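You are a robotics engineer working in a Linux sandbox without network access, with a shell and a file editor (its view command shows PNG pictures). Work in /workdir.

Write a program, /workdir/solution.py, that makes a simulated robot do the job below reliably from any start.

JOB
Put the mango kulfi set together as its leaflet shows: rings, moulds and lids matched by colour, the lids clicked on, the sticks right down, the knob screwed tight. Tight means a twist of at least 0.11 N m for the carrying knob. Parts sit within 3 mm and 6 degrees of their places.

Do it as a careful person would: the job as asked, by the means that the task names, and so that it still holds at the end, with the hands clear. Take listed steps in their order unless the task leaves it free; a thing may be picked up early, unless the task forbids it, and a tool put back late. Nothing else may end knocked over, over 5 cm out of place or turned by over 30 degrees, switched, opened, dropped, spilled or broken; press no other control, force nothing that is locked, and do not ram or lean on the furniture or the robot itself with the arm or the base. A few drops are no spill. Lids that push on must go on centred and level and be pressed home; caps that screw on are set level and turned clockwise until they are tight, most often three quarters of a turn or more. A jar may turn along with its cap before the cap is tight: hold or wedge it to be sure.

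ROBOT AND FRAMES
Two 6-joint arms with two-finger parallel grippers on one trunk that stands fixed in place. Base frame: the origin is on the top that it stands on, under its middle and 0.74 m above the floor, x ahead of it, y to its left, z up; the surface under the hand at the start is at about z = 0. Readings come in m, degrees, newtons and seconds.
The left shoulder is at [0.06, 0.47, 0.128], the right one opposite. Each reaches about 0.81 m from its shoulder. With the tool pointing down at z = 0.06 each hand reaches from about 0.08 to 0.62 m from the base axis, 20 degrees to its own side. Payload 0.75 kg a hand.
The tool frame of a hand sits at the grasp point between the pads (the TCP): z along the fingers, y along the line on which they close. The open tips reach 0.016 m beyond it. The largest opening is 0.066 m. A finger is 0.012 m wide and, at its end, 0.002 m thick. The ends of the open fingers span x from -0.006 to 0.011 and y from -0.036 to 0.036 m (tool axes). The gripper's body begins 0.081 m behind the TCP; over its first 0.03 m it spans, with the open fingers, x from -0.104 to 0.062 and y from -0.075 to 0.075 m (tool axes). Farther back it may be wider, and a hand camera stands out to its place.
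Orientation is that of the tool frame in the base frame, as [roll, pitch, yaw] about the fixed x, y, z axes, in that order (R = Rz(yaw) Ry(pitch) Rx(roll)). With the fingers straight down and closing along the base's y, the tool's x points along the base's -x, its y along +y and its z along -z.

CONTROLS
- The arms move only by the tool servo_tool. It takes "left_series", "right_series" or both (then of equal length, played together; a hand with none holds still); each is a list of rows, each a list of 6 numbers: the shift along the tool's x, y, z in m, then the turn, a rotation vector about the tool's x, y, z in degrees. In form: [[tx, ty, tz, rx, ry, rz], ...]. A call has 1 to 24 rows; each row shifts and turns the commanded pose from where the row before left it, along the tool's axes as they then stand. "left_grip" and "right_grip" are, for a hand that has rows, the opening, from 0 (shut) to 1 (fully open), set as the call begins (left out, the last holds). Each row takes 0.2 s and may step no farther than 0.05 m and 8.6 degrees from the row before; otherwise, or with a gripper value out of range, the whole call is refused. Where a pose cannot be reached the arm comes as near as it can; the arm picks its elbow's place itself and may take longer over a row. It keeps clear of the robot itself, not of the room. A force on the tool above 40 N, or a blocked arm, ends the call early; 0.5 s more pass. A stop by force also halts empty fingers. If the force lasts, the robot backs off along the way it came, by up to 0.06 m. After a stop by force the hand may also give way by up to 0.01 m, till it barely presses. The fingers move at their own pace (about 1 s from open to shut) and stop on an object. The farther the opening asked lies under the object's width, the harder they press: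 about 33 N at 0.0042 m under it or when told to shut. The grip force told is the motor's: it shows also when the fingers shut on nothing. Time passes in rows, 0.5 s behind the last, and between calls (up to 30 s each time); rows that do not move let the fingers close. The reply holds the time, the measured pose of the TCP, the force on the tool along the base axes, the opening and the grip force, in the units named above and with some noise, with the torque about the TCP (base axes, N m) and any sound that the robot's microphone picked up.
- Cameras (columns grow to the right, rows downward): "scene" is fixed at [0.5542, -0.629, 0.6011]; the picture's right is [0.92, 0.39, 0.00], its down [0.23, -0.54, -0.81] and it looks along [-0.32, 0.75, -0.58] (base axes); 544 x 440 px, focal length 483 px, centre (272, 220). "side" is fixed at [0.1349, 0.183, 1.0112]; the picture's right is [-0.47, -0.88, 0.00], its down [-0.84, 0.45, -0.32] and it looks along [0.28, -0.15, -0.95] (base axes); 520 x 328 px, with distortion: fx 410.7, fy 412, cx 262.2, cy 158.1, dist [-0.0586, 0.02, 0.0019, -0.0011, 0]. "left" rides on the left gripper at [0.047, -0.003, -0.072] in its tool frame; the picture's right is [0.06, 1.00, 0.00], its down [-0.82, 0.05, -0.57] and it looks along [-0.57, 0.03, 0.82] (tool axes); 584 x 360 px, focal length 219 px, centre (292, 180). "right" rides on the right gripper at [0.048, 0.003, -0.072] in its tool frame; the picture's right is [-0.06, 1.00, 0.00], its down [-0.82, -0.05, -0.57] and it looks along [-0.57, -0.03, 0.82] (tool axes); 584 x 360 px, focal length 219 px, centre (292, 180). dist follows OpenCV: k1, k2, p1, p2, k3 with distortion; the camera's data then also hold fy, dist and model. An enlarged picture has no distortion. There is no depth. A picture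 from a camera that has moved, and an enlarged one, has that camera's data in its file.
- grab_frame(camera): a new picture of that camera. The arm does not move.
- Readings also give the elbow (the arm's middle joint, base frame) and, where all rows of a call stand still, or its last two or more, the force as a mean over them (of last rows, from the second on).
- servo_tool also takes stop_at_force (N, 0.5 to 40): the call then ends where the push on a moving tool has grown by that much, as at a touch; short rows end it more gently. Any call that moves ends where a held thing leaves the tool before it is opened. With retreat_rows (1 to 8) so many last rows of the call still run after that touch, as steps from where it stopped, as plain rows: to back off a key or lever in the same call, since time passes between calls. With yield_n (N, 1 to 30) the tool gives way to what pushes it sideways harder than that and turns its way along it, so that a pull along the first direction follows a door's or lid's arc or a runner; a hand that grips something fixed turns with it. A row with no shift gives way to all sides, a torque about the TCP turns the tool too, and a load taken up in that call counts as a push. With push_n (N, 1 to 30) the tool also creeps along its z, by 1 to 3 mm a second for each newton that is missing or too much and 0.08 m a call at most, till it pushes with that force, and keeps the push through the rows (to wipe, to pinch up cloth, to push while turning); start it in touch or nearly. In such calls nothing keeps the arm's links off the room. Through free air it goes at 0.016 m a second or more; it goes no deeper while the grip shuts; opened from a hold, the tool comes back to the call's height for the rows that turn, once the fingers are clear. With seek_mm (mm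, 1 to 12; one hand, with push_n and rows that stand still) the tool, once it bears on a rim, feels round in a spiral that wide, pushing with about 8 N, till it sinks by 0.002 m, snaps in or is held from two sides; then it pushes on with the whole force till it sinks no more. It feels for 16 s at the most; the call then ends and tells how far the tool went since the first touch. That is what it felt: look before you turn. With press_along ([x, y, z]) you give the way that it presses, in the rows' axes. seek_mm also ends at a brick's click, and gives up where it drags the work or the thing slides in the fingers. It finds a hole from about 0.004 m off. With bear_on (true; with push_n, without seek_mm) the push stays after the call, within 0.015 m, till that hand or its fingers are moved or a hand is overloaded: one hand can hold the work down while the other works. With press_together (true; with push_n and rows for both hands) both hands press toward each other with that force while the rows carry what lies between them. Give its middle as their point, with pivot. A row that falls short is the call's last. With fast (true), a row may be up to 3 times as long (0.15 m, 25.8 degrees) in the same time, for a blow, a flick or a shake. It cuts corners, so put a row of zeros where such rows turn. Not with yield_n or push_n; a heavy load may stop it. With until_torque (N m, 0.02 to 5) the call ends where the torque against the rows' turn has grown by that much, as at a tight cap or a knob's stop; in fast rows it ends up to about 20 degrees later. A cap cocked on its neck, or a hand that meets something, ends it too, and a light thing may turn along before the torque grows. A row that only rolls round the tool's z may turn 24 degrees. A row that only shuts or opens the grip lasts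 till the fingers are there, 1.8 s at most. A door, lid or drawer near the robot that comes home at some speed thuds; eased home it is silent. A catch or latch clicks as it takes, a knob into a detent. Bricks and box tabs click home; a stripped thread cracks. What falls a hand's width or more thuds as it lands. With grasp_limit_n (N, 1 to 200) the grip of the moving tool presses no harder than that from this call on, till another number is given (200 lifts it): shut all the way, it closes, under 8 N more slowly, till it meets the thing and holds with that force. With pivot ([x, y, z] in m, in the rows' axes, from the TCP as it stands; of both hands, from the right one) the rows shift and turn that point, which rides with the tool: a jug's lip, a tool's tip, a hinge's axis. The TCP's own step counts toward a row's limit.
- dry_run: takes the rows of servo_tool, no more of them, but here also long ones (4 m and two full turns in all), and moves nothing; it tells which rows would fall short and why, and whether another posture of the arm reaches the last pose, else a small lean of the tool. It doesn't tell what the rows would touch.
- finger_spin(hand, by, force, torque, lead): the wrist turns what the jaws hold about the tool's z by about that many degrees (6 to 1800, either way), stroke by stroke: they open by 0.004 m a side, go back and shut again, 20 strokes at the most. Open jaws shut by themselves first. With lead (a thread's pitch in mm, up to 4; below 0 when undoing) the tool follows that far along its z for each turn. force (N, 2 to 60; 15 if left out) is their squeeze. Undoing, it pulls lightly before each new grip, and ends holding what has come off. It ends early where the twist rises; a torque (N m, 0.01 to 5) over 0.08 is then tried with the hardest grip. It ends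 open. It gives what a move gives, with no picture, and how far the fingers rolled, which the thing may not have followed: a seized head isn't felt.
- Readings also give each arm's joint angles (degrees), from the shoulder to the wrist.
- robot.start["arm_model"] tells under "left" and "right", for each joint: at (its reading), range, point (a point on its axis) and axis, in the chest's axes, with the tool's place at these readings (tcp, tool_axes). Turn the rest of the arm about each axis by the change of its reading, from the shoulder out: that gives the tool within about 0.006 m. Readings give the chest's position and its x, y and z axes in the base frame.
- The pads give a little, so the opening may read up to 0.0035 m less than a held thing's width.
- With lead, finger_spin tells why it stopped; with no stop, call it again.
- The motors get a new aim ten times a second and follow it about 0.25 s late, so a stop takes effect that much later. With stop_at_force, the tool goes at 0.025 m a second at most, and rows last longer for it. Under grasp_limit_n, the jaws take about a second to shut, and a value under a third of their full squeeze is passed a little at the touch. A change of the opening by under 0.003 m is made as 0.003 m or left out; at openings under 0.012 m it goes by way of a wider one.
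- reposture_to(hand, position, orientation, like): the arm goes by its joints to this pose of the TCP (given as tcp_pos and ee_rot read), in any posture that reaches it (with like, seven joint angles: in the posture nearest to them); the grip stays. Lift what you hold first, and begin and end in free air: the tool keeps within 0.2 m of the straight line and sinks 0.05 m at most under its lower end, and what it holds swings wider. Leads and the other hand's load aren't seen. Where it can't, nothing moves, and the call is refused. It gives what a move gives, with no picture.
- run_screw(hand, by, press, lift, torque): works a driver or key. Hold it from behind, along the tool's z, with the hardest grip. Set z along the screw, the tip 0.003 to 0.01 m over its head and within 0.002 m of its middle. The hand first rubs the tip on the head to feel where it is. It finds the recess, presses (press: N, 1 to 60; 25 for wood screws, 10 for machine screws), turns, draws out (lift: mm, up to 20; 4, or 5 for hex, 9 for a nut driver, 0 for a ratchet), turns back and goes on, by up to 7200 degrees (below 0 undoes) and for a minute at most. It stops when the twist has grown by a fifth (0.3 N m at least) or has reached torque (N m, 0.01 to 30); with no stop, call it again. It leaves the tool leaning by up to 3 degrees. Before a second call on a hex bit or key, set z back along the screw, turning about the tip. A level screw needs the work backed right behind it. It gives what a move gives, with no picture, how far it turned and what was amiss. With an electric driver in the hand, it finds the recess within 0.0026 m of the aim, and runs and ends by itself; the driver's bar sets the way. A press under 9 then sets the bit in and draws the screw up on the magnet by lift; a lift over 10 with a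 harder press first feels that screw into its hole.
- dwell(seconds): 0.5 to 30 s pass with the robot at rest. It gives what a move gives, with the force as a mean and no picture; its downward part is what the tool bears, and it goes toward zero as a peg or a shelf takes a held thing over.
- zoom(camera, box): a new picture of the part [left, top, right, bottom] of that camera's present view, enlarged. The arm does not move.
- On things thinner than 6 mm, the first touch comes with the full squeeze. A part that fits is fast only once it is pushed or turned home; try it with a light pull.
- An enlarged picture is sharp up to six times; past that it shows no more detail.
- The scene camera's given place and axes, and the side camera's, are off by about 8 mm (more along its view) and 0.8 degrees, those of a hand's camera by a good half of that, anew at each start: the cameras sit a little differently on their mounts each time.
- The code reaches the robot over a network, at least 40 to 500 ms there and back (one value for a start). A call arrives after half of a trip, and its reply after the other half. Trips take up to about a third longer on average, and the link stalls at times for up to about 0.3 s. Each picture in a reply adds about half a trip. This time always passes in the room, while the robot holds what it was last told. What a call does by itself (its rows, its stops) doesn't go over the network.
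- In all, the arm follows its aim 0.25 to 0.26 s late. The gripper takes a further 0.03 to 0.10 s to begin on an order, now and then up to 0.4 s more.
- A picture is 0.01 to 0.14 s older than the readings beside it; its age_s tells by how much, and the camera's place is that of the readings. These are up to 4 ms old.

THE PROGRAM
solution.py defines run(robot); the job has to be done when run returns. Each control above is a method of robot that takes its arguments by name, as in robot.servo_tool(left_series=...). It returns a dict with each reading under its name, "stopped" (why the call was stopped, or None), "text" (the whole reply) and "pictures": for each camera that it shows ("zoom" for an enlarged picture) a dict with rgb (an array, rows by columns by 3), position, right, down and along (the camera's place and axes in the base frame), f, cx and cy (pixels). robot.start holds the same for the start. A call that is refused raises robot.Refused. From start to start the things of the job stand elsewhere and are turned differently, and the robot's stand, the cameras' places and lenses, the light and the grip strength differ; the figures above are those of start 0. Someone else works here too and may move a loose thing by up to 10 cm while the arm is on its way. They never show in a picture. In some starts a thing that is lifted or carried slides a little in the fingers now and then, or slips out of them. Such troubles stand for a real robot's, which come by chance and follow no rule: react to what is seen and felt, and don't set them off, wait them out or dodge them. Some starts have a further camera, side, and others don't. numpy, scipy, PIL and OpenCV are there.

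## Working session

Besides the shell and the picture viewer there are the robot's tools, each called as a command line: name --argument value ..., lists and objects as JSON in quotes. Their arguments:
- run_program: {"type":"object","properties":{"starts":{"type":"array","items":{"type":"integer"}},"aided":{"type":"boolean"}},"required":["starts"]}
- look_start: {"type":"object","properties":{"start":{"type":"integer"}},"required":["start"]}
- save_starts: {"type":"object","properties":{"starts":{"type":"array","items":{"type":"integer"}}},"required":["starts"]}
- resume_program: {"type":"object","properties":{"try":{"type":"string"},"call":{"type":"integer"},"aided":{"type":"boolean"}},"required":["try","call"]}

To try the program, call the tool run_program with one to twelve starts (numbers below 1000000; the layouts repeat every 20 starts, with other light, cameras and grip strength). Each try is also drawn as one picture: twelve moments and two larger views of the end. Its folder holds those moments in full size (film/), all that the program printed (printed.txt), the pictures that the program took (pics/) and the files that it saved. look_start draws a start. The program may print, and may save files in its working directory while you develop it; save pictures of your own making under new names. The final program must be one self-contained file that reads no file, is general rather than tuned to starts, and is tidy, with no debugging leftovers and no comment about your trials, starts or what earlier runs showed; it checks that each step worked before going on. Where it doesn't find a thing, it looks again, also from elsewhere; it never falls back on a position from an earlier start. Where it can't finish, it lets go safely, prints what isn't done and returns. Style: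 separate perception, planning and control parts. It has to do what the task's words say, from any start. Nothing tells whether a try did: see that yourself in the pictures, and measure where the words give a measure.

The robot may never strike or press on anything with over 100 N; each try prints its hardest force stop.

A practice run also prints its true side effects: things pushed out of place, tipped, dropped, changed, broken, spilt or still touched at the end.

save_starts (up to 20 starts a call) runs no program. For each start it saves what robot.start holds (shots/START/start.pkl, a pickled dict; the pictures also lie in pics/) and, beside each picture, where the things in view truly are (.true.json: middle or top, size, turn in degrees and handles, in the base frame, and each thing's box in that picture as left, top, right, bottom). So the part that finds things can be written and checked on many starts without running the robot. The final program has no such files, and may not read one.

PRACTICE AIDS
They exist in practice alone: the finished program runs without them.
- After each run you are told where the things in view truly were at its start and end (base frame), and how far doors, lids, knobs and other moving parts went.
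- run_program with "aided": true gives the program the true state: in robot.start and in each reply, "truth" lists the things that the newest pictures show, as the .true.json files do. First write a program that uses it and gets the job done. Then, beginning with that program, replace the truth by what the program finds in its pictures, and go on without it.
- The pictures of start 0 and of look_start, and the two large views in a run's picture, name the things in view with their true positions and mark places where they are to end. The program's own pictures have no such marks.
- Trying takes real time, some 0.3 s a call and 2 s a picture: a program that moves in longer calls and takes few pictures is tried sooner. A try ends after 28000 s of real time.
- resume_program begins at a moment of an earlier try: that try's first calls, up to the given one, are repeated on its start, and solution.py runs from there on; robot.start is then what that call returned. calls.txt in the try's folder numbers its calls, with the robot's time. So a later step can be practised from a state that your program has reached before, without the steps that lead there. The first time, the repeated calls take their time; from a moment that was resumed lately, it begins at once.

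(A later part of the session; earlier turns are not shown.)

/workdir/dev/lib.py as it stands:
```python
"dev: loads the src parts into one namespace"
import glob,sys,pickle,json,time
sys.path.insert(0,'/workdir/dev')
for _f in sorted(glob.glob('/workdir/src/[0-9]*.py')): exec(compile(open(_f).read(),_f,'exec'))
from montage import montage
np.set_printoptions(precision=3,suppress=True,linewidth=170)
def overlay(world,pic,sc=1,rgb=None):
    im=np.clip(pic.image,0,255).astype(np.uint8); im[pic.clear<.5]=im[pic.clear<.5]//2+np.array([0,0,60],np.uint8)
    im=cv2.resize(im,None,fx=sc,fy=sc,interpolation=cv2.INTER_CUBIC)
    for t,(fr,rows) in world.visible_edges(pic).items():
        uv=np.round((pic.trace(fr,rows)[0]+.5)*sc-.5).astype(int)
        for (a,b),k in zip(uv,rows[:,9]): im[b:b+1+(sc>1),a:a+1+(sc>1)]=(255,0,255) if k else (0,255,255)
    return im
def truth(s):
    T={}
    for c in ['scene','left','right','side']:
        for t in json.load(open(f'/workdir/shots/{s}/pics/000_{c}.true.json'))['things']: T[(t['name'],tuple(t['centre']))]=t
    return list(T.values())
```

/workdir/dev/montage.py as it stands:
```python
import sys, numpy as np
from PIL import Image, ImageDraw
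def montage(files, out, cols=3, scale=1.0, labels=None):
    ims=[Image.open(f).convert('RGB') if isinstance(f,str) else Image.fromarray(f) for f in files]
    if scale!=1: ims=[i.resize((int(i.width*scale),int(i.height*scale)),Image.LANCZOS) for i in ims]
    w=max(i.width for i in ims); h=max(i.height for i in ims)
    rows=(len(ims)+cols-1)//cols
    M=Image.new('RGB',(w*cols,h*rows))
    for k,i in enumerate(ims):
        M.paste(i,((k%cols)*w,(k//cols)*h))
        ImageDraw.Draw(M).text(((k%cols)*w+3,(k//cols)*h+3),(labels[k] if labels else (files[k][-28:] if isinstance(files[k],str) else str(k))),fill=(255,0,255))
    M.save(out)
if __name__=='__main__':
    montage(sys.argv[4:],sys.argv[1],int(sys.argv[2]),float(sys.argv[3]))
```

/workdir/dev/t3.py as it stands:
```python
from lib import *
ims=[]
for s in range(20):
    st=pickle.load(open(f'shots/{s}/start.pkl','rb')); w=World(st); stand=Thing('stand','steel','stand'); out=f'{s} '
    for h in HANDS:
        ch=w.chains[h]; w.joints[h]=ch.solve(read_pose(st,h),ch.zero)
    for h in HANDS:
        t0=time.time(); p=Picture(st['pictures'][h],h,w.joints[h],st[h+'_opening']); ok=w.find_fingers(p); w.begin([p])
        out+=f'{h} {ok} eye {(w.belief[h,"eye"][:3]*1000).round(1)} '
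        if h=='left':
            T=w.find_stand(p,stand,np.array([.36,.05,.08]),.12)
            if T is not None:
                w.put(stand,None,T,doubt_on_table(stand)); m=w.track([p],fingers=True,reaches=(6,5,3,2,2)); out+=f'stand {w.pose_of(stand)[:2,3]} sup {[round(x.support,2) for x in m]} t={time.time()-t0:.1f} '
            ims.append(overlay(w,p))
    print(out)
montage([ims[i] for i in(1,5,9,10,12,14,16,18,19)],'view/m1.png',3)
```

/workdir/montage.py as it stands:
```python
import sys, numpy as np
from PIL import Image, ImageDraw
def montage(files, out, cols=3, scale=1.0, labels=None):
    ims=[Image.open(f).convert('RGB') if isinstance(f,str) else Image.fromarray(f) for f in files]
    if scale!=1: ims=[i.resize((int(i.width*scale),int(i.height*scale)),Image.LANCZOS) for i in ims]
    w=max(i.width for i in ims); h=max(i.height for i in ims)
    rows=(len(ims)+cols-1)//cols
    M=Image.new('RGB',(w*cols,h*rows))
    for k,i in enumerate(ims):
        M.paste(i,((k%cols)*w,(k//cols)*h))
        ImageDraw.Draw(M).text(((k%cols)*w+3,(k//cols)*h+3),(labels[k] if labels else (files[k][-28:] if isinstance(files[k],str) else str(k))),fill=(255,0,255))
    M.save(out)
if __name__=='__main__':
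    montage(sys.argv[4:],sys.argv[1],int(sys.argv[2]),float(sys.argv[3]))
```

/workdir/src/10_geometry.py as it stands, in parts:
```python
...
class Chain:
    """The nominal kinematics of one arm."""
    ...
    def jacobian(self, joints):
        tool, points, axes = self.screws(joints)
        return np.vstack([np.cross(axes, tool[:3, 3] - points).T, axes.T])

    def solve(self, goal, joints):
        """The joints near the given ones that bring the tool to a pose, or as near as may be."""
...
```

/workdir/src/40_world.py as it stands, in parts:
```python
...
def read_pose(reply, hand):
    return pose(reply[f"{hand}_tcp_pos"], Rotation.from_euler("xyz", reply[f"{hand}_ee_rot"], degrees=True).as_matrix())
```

View /workdir/view/m1.png

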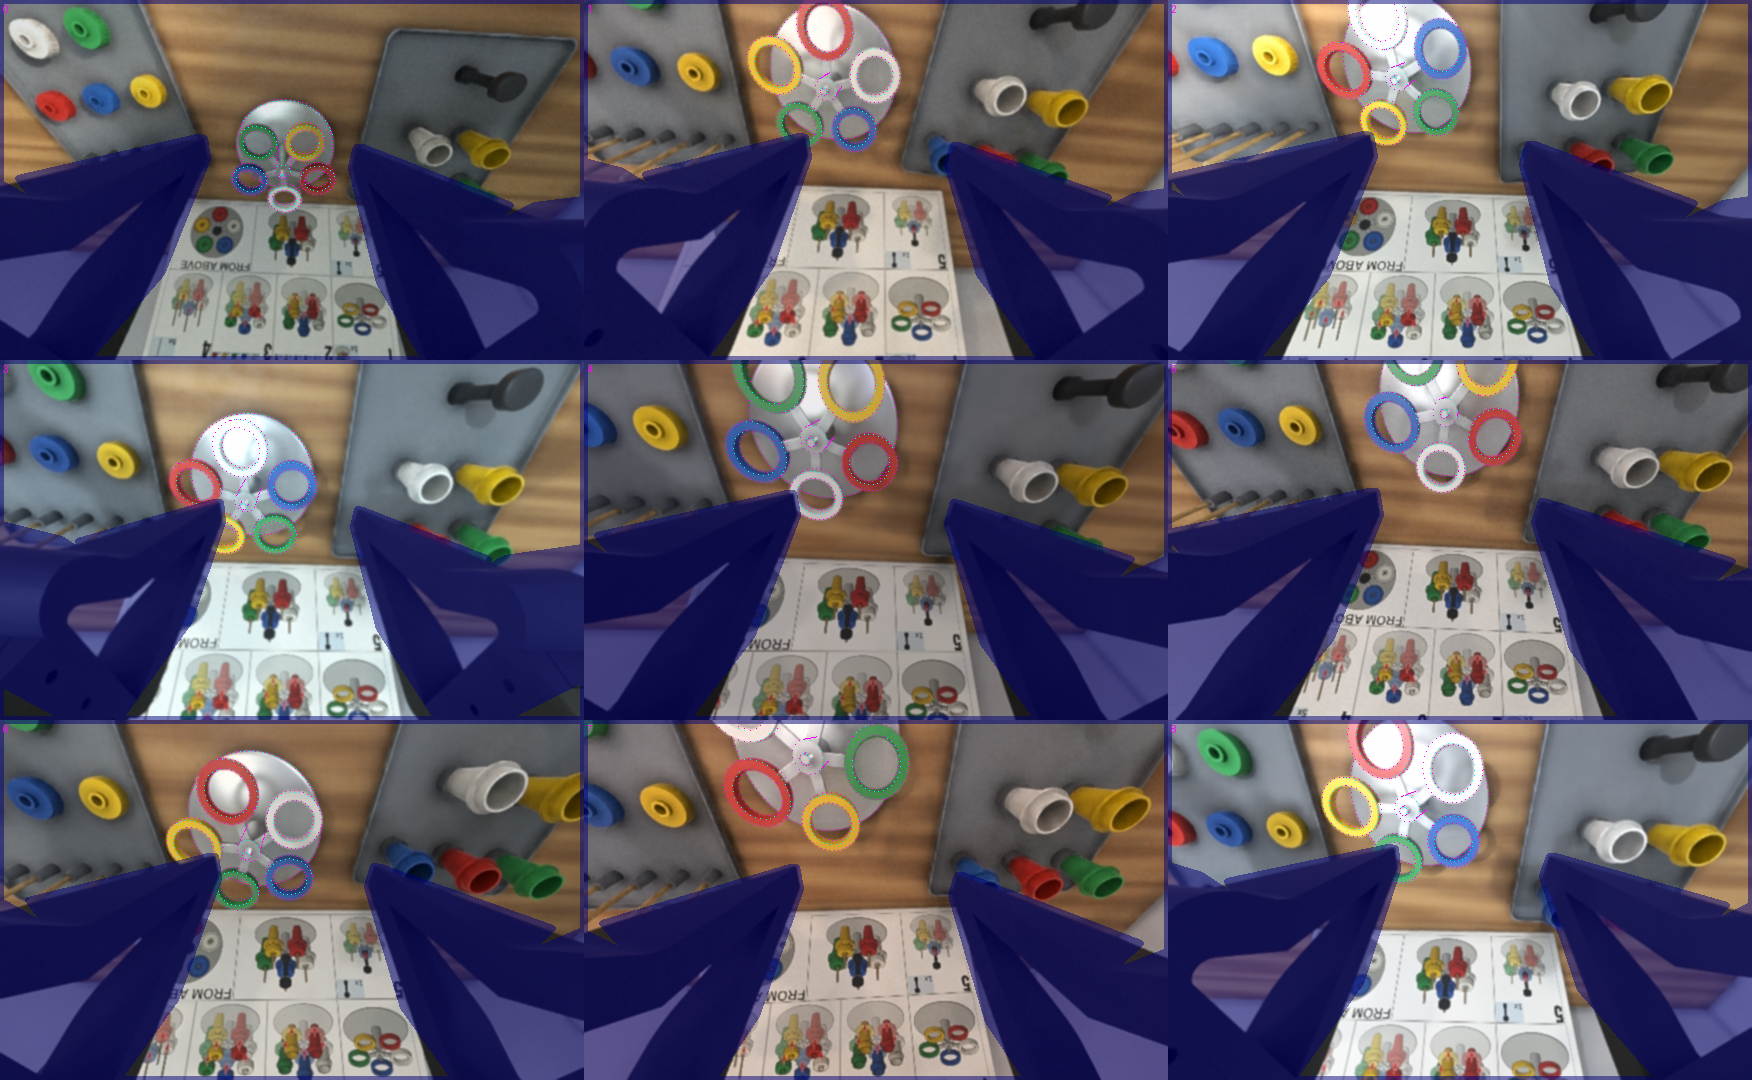

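```bash
cd /workdir
cat > dev/t4.py <<'E'
from lib import *
for run in('004_start0','005_start0'):
  L=pickle.load(open(f'runs/{run}/log.pkl','rb'))
  for h in HANDS:
    ch=Chain(L['start'],h); A=[];B=[];Q=[]
    for e in L['log']:
        if e['name']=='servo_tool' and h+'_series' in e['args']:
            r=e['reply']; q=ch.solve(read_pose(r,h),np.array(r[h+'_joint angles'])[ch.JOINTS]*DEG); c=ch.solve(e['cmd'][h],q)
            A.append(c-q); B.append(ch.jacobian(q).T@np.r_[r[h+'_contact_force'],r[h+'_ft_torque']]);Q.append(q)
    if len(A)<5: continue
    A=np.array(A);B=np.array(B); print(run,h,len(A))
    for j in range(6):
        k=np.polyfit(A[:,j],B[:,j],1); print('  j',j,'K',k.round(2),'res',(np.polyval(k,A[:,j])-B[:,j]).std().round(3),'lag range deg',(A[:,j].min()/DEG).round(2),(A[:,j].max()/DEG).round(2),'tau',B[:,j].min().round(2),B[:,j].max().round(2))
E
python3 dev/t4.py
```

```text
004_start0 right 47
  j 0 K [-30.79  -0.01] res 0.208 lag range deg -0.2 0.33 tau -0.45 0.54
  j 1 K [8.05 0.25] res 0.314 lag range deg -0.91 0.78 tau -0.46 0.98
  j 2 K [-138.62   -0.65] res 0.554 lag range deg -1.23 0.57 tau -1.89 1.89
  j 3 K [ 5.11 -0.03] res 0.129 lag range deg -0.2 0.52 tau -0.3 0.28
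  j 4 K [77.49 -0.24] res 0.676 lag range deg -0.43 0.84 tau -1.18 1.31
  j 5 K [-2.27  0.01] res 0.016 lag range deg -0.56 0.43 tau -0.04 0.04
005_start0 left 20
  j 0 K [-5.84  0.02] res 0.19 lag range deg -0.63 1.27 tau -0.35 0.34
  j 1 K [-15.11  -0.02] res 0.417 lag range deg -1.14 0.94 tau -0.9 0.77
  j 2 K [-101.19   -0.4 ] res 0.822 lag range deg -1.1 0.67 tau -1.87 1.66
  j 3 K [7.4  0.01] res 0.125 lag range deg -0.78 0.5 tau -0.25 0.24
  j 4 K [23.95 -0.12] res 0.66 lag range deg -0.43 0.58 tau -1.53 1.19
  j 5 K [-1. -0.] res 0.014 lag range deg -0.66 0.89 tau -0.03 0.03
005_start0 right 14
  j 0 K [5.51 0.12] res 0.245 lag range deg -0.54 0.95 tau -0.43 0.58
  j 1 K [7.75 0.12] res 0.477 lag range deg -1.55 0.83 tau -0.82 0.83
  j 2 K [-80.45   0.28] res 1.113 lag range deg -1.14 0.76 tau -2.18 1.95
  j 3 K [-6.06  0.04] res 0.108 lag range deg -0.33 0.59 tau -0.22 0.19
  j 4 K [5.74 0.19] res 0.878 lag range deg -1.22 0.51 tau -1.68 1.32
  j 5 K [-2.58  0.  ] res 0.021 lag range deg -0.81 0.95 tau -0.05 0.04
```

```bash
cd /workdir; ls -la . src dev runs; cat src/10_geometry.py src/20_parts.py
```

```text
.:
total 52
drwxr-xr-x  9 agent agent 4096 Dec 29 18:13 .
drwxr-xr-x 22 root  root  4096 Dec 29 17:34 ..
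drwxr-xr-x  3 agent agent 4096 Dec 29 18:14 dev
-rw-r--r--  1 agent agent  800 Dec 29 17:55 montage.py
-rw-r--r--  1 agent agent 1265 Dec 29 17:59 ortho.py
drwxr-xr-x  2 agent agent 4096 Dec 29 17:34 pics
drwxr-xr-x  6 agent agent 4096 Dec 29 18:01 runs
drwxr-xr-x 22 agent agent 4096 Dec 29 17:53 shots
-rw-r--r--  1 agent agent 1952 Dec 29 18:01 solution.py
drwxr-xr-x  2 agent agent 4096 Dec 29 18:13 src
drwxr-xr-x  3 agent agent 4096 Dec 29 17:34 start0
drwxr-xr-x  2 agent agent 4096 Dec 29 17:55 view

dev:
total 92
drwxr-xr-x 3 agent agent 4096 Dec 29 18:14 .
drwxr-xr-x 9 agent agent 4096 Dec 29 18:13 ..
drwxr-xr-x 2 agent agent 4096 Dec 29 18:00 __pycache__
-rw-r--r-- 1 agent agent 3150 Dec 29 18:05 ba.py
-rw-r--r-- 1 agent agent  677 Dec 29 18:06 ba2.py
-rw-r--r-- 1 agent agent 1972 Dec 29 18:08 fing.py
-rw-r--r-- 1 agent agent 3458 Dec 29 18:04 fit0.pkl
-rw-r--r-- 1 agent agent 5086 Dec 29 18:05 fit1.pkl
-rw-r--r-- 1 agent agent 5086 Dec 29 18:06 fit2.pkl
-rw-r--r-- 1 agent agent 1399 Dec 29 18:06 kin.py
-rw-r--r-- 1 agent agent 1417 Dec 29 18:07 kin2.py
-rw-r--r-- 1 agent agent  986 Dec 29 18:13 lib.py
-rw-r--r-- 1 agent agent 5516 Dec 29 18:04 meas.py
-rw-r--r-- 1 agent agent  800 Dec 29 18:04 montage.py
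-rw-r--r-- 1 agent agent 3356 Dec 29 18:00 rb.py
-rw-r--r-- 1 agent agent  795 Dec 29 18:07 t1.py
-rw-r--r-- 1 agent agent  519 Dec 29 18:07 t2.py
-rw-r--r-- 1 agent agent  908 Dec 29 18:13 t3.py
-rw-r--r-- 1 agent agent  839 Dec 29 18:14 t4.py
-rw-r--r-- 1 agent agent 3845 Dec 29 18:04 vis0.py

runs:
total 24
drwxr-xr-x 6 agent agent 4096 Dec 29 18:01 .
drwxr-xr-x 9 agent agent 4096 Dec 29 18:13 ..
drwxr-xr-x 4 agent agent 4096 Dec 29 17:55 002_start0
drwxr-xr-x 4 agent agent 4096 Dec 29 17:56 003_start0
drwxr-xr-x 4 agent agent 4096 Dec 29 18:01 004_start0
drwxr-xr-x 4 agent agent 4096 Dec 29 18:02 005_start0

src:
total 52
drwxr-xr-x 2 agent agent  4096 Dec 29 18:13 .
drwxr-xr-x 9 agent agent  4096 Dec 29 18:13 ..
-rw-r--r-- 1 agent agent  4250 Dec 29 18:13 10_geometry.py
-rw-r--r-- 1 agent agent  6949 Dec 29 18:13 20_parts.py
-rw-r--r-- 1 agent agent  5661 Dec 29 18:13 30_picture.py
-rw-r--r-- 1 agent agent 17164 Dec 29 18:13 40_world.py
import cv2
import numpy as np
from scipy import ndimage
from scipy.spatial.transform import Rotation

MM = 1e-3
DEG = np.pi / 180
UP = np.array([0.0, 0.0, 1.0])
HANDS = ("left", "right")


class Trouble(Exception):
    """A step did not work."""


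# ======================================================================================
# Geometry
# ======================================================================================

def rotation(vector):
    return cv2.Rodrigues(np.asarray(vector, float))[0]


def rotvec(matrix):
    return Rotation.from_matrix(matrix).as_rotvec()


def pose(position=(0, 0, 0), axes=None):
    result = np.eye(4)
    result[:3, 3] = position
    if axes is not None:
        result[:3, :3] = axes
    return result


def inverse(frame):
    return pose(-frame[:3, :3].T @ frame[:3, 3], frame[:3, :3].T)


def carry(frame, points):
    return np.asarray(points) @ frame[:3, :3].T + frame[:3, 3]


def raised(frame, height):
    return pose(height * UP) @ frame


def unit(vectors):
    vectors = np.asarray(vectors, float)
    return vectors / np.maximum(np.linalg.norm(vectors, axis=-1, keepdims=True), 1e-12)


def polar(radius, angle):
    return np.array([radius * np.cos(angle), radius * np.sin(angle), 0.0])


def bearing(vector):
    return np.arctan2(vector[1], vector[0])


def wrapped(angle):
    return (angle + np.pi) % (2 * np.pi) - np.pi


def swing(start, end):
    """The shortest rotation that takes one direction to another."""
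    axis = np.cross(start, end)
    return rotation(unit(axis) * np.arctan2(np.linalg.norm(axis), start @ end))


def tilt_of(frame):
    return np.arccos(np.clip(frame[2, 2], -1, 1))


def gap(goal, frame):
    """Shift and turn, in base axes, from a frame to a goal."""
    return np.r_[goal[:3, 3] - frame[:3, 3], rotvec(goal[:3, :3] @ frame[:3, :3].T)]


def between(start, end, share):
    step = share * gap(end, start)
    return pose(start[:3, 3] + step[:3], rotation(step[3:]) @ start[:3, :3])


def spread(shift, turn):
    """Six standard deviations from millimetres and degrees, each one number or three."""
    return np.maximum(np.r_[np.ones(3) * shift * MM, np.ones(3) * turn * DEG], 1e-5)


class Chain:
    """The nominal kinematics of one arm."""

    JOINTS = [0, 1, 3, 4, 5, 6]

    def __init__(self, start, hand):
        model, chest = start["arm_model"][hand], np.array(start["chest position"])
        self.zero = np.array(model["at"])[self.JOINTS] * DEG
        self.limits = np.array(model["range"])[self.JOINTS] * DEG
        self.points = np.array(model["point"])[self.JOINTS] + chest
        self.axes = unit(np.array(model["axis"])[self.JOINTS])
        self.tool = pose(model["tcp"] + chest, Rotation.from_matrix(np.transpose(model["tool_axes"])).as_matrix())
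        self.shoulder = self.points[1]
        self.span = np.linalg.norm(np.diff(self.points[[1, 2, 4]], axis=0), axis=1).sum()
        self.hand_length = np.linalg.norm(self.tool[:3, 3] - self.points[4])

    def screws(self, joints):
        """The tool's pose, and a point and the direction of each joint's axis."""
        frame, points, axes = np.eye(4), [], []
        for point, axis, angle in zip(self.points, self.axes, joints - self.zero):
            points.append(carry(frame, point))
            axes.append(frame[:3, :3] @ axis)
            turn = rotation(axis * angle)
            frame = frame @ pose(point - turn @ point, turn)
        return frame @ self.tool, np.array(points), np.array(axes)

    def forward(self, joints):
        return self.screws(joints)[0]

    def jacobian(self, joints):
        tool, points, axes = self.screws(joints)
        return np.vstack([np.cross(axes, tool[:3, 3] - points).T, axes.T])

    def solve(self, goal, joints):
        """The joints near the given ones that bring the tool to a pose, or as near as may be."""
        for _ in range(60):
            jacobian = self.jacobian(joints)
            step = np.linalg.solve(jacobian.T @ jacobian + 1e-5 * np.eye(6),
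                                   jacobian.T @ gap(goal, self.forward(joints)))
            joints = joints + step * min(1.0, 0.25 / max(abs(step).max(), 1e-9))
            if abs(step).max() < 1e-6:
                break
        return joints


# ======================================================================================
# The parts of the set and the fingers
# ======================================================================================

RING_COLOURS = ("blue", "green", "yellow", "red", "white")  # clockwise, seen from above
RING_CIRCLE = 56 * MM
RING_TOP = 80 * MM
STUD_TOP = 94 * MM
STAND_RADIUS = 86 * MM
TRAY_FLOOR = 4 * MM

# Half cross-sections (radius, height) in millimetres, anticlockwise.
PROFILES = {
    "stand": [(0, 0), (85.6, 0), (85.6, 9.9), (12, 9.9), (12, 80), (3.75, 80), (3.75, 93.5), (0, 93.5)],
    "ring": [(20.1, 69.6), (27, 69.6), (27, 80), (20.1, 80)],
    "mould": [(0, 0), (11, 0), (18.5, 66), (22.5, 66), (18.7, 69), (17.6, 82), (15.4, 82), (9, 2), (0, 2)],
    "socket": [(13.5, 0), (15.5, 0), (15.5, 18), (13.5, 18)],
    "lid": [(19, 0), (22, 0), (21.6, 16.1), (8.5, 16.1), (8.5, 22), (5.6, 22), (3.5, 14), (18, 14)],
    "stick": [(0, 0), (2.96, 0), (2.96, 130), (0, 130)],
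    "holder": [(3.6, 0), (7.65, 0), (6.9, 30), (3.6, 30)],
    "knob": [(0, 0), (11.6, 0), (11.6, 14), (6.9, 26), (6.9, 66), (15.7, 74), (15.7, 86.4), (14.5, 88), (0, 88)],
}

# One finger in the tool frame, in millimetres; y counts from its inner face.
FINGER_EDGES = [((8, 2.4, 16), (13.4, 15.4, -12)), ((8, 0, 16), (-1.7, 0, 16)), ((-1.7, 0, 16), (-19.4, 5.1, -30))]
FINGER_HULLS = [
    [(8, 0, 16), (-2, 0, 16), (8, 2.6, 16), (17, 25, -30), (-19, 25, -30), (-19, 3, -30), (20, 0, -30)],
    [(22, 22, -36), (32, 26, -44), (32, 26, -60), (22, 3, -62), (-19, 3, -30), (-19, 26, -30), (-5, 3, -66)],
]


class Solid:
    """A turned shape of one colour, whose axis is parallel to the z of the thing it belongs to."""

    def __init__(self, shape, colour, offset=(0, 0, 0)):
        self.profile = np.array(PROFILES[shape]) * MM
        self.colour, self.offset = colour, np.array(offset, float)
        side = np.roll(self.profile, -1, axis=0) - self.profile
        self.normals = unit(side[:, ::-1] * [1, -1])
        low, high = self.profile.min(axis=0), self.profile.max(axis=0)
        self.middle = self.offset + (low[1] + high[1]) / 2 * UP
        self.extent = np.hypot(high[0], (high[1] - low[1]) / 2)

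    def edges(self, eye, spacing):
        """Rows of point, tangent, outward normal and an outline flag for the edges that face an eye."""
        eye = eye - self.offset
        distance, towards = np.hypot(eye[0], eye[1]) + 1e-9, bearing(eye)
        found = []

        def add(radius, height, angle, along, normal, outline):
            cos, sin = np.cos(angle), np.sin(angle)
            tangent = (-sin, cos, 0) if along is None else (along[0] * cos, along[0] * sin, along[1])
            found.append(np.stack(np.broadcast_arrays(
                radius * cos, radius * sin, height, *tangent, normal[0] * cos, normal[0] * sin, normal[1], outline), 1))

        for k, (radius, height) in enumerate(self.profile):
            before, after = self.normals[k - 1], self.normals[k]
            if radius > 0:
                angle = np.linspace(0, 2 * np.pi, max(10, int(2 * np.pi * radius / spacing)), endpoint=False)
                first, second = (normal[0] * (distance * np.cos(angle - towards) - radius)
                                 + normal[1] * (eye[2] - height) > 0 for normal in (before, after))
                convex = before[0] * after[1] > before[1] * after[0]
                keep = convex & ((first ^ second) | (first & second & (before @ after < 0.6)))
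                add(radius, height, angle[keep], None, unit(before + after), (first ^ second)[keep])
            if after[0] > 0.1:
                cosine = (radius - after[1] / after[0] * (eye[2] - height)) / distance
                side = self.profile[(k + 1) % len(self.profile)] - self.profile[k]
                count = int(np.linalg.norm(side) / spacing + 0.5)
                share = (np.arange(count) + 0.5) / max(count, 1)
                for sign in (1, -1) if abs(cosine) < 1 else ():
                    add(radius + share * side[0], height + share * side[1],
                        towards + sign * np.arccos(cosine), unit(side), after, True)
        rows = np.concatenate(found)
        rows[:, :3] += self.offset
        return rows

    def hides(self, eye, points):
        """Whether this solid lies between an eye and each of some points."""
        rays = points - eye
        near = np.linalg.norm(np.cross(unit(rays), self.middle - eye), axis=1) < self.extent
        hidden = np.zeros(len(points), bool)
        (x, y, z), (dx, dy, dz) = eye - self.offset, rays[near].T[:, :, None]
        (r0, z0), (r1, z1) = self.profile.T, np.roll(self.profile, -1, axis=0).T
        with np.errstate(divide="ignore", invalid="ignore"):
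            share = (z0 - z) / dz
            radius = np.hypot(x + share * dx, y + share * dy)
            hit = (z0 == z1) & ((radius - r0) * (radius - r1) < 0) & (share > 0) & (share < 1)
            slope = (r1 - r0) / (z1 - z0)
            level = r0 + slope * (z - z0)
            a, b = dx * dx + dy * dy - (slope * dz) ** 2, x * dx + y * dy - level * slope * dz
            root = np.sqrt(b * b - a * (x * x + y * y - level * level))
            for share in ((-b - root) / a, (-b + root) / a):
                hit |= ((z + share * dz - z0) * (z + share * dz - z1) < 0) & (share > 0) & (share < 1)
        hidden[near] = hit.any(axis=1)
        return hidden


class Thing:
    """A part. It rides on a parent (the table, a hand or another part) at about the pose `seat`."""

    def __init__(self, kind, colour, name=None):
        self.kind, self.colour = kind, colour
        self.name = name or f"{colour} {kind}"
        self.body = [Solid(kind, colour)]
        if kind == "stand":
            self.body += [Solid("ring", ring, ring_place(ring)) for ring in RING_COLOURS]
        self.rest = {"mould": [Solid("socket", None)], "stick": [Solid("holder", "grey")]}.get(kind, [])
        self.height = self.body[0].profile[:, 1].max()
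        self.radius = self.body[0].profile[:, 0].max()
        self.parent, self.seat, self.pivot = None, None, 0.0
        self.on_tray = kind != "stand"

    @property
    def solids(self):
        return self.body + self.rest if self.on_tray else self.body


def ring_place(colour):
    return polar(RING_CIRCLE, -72 * DEG * RING_COLOURS.index(colour))


def finger_points(points, opening, side):
    return (np.array(points) * MM + [0, opening / 2, 0]) * [1, side, 1]


def finger_edges(opening):
    """Rows like those of Solid.edges for the fingertips."""
    rows = []
    for side in (1, -1):
        middle = finger_points((5, 5, 0), opening, side)
        for edge in FINGER_EDGES:
            start, end = finger_points(edge, opening, side)
            for share in np.linspace(0.15, 0.85, 10):
                point = start + share * (end - start)
                rows.append([*point, *unit(end - start), *unit(point - middle), 1])
    return np.array(rows)
```

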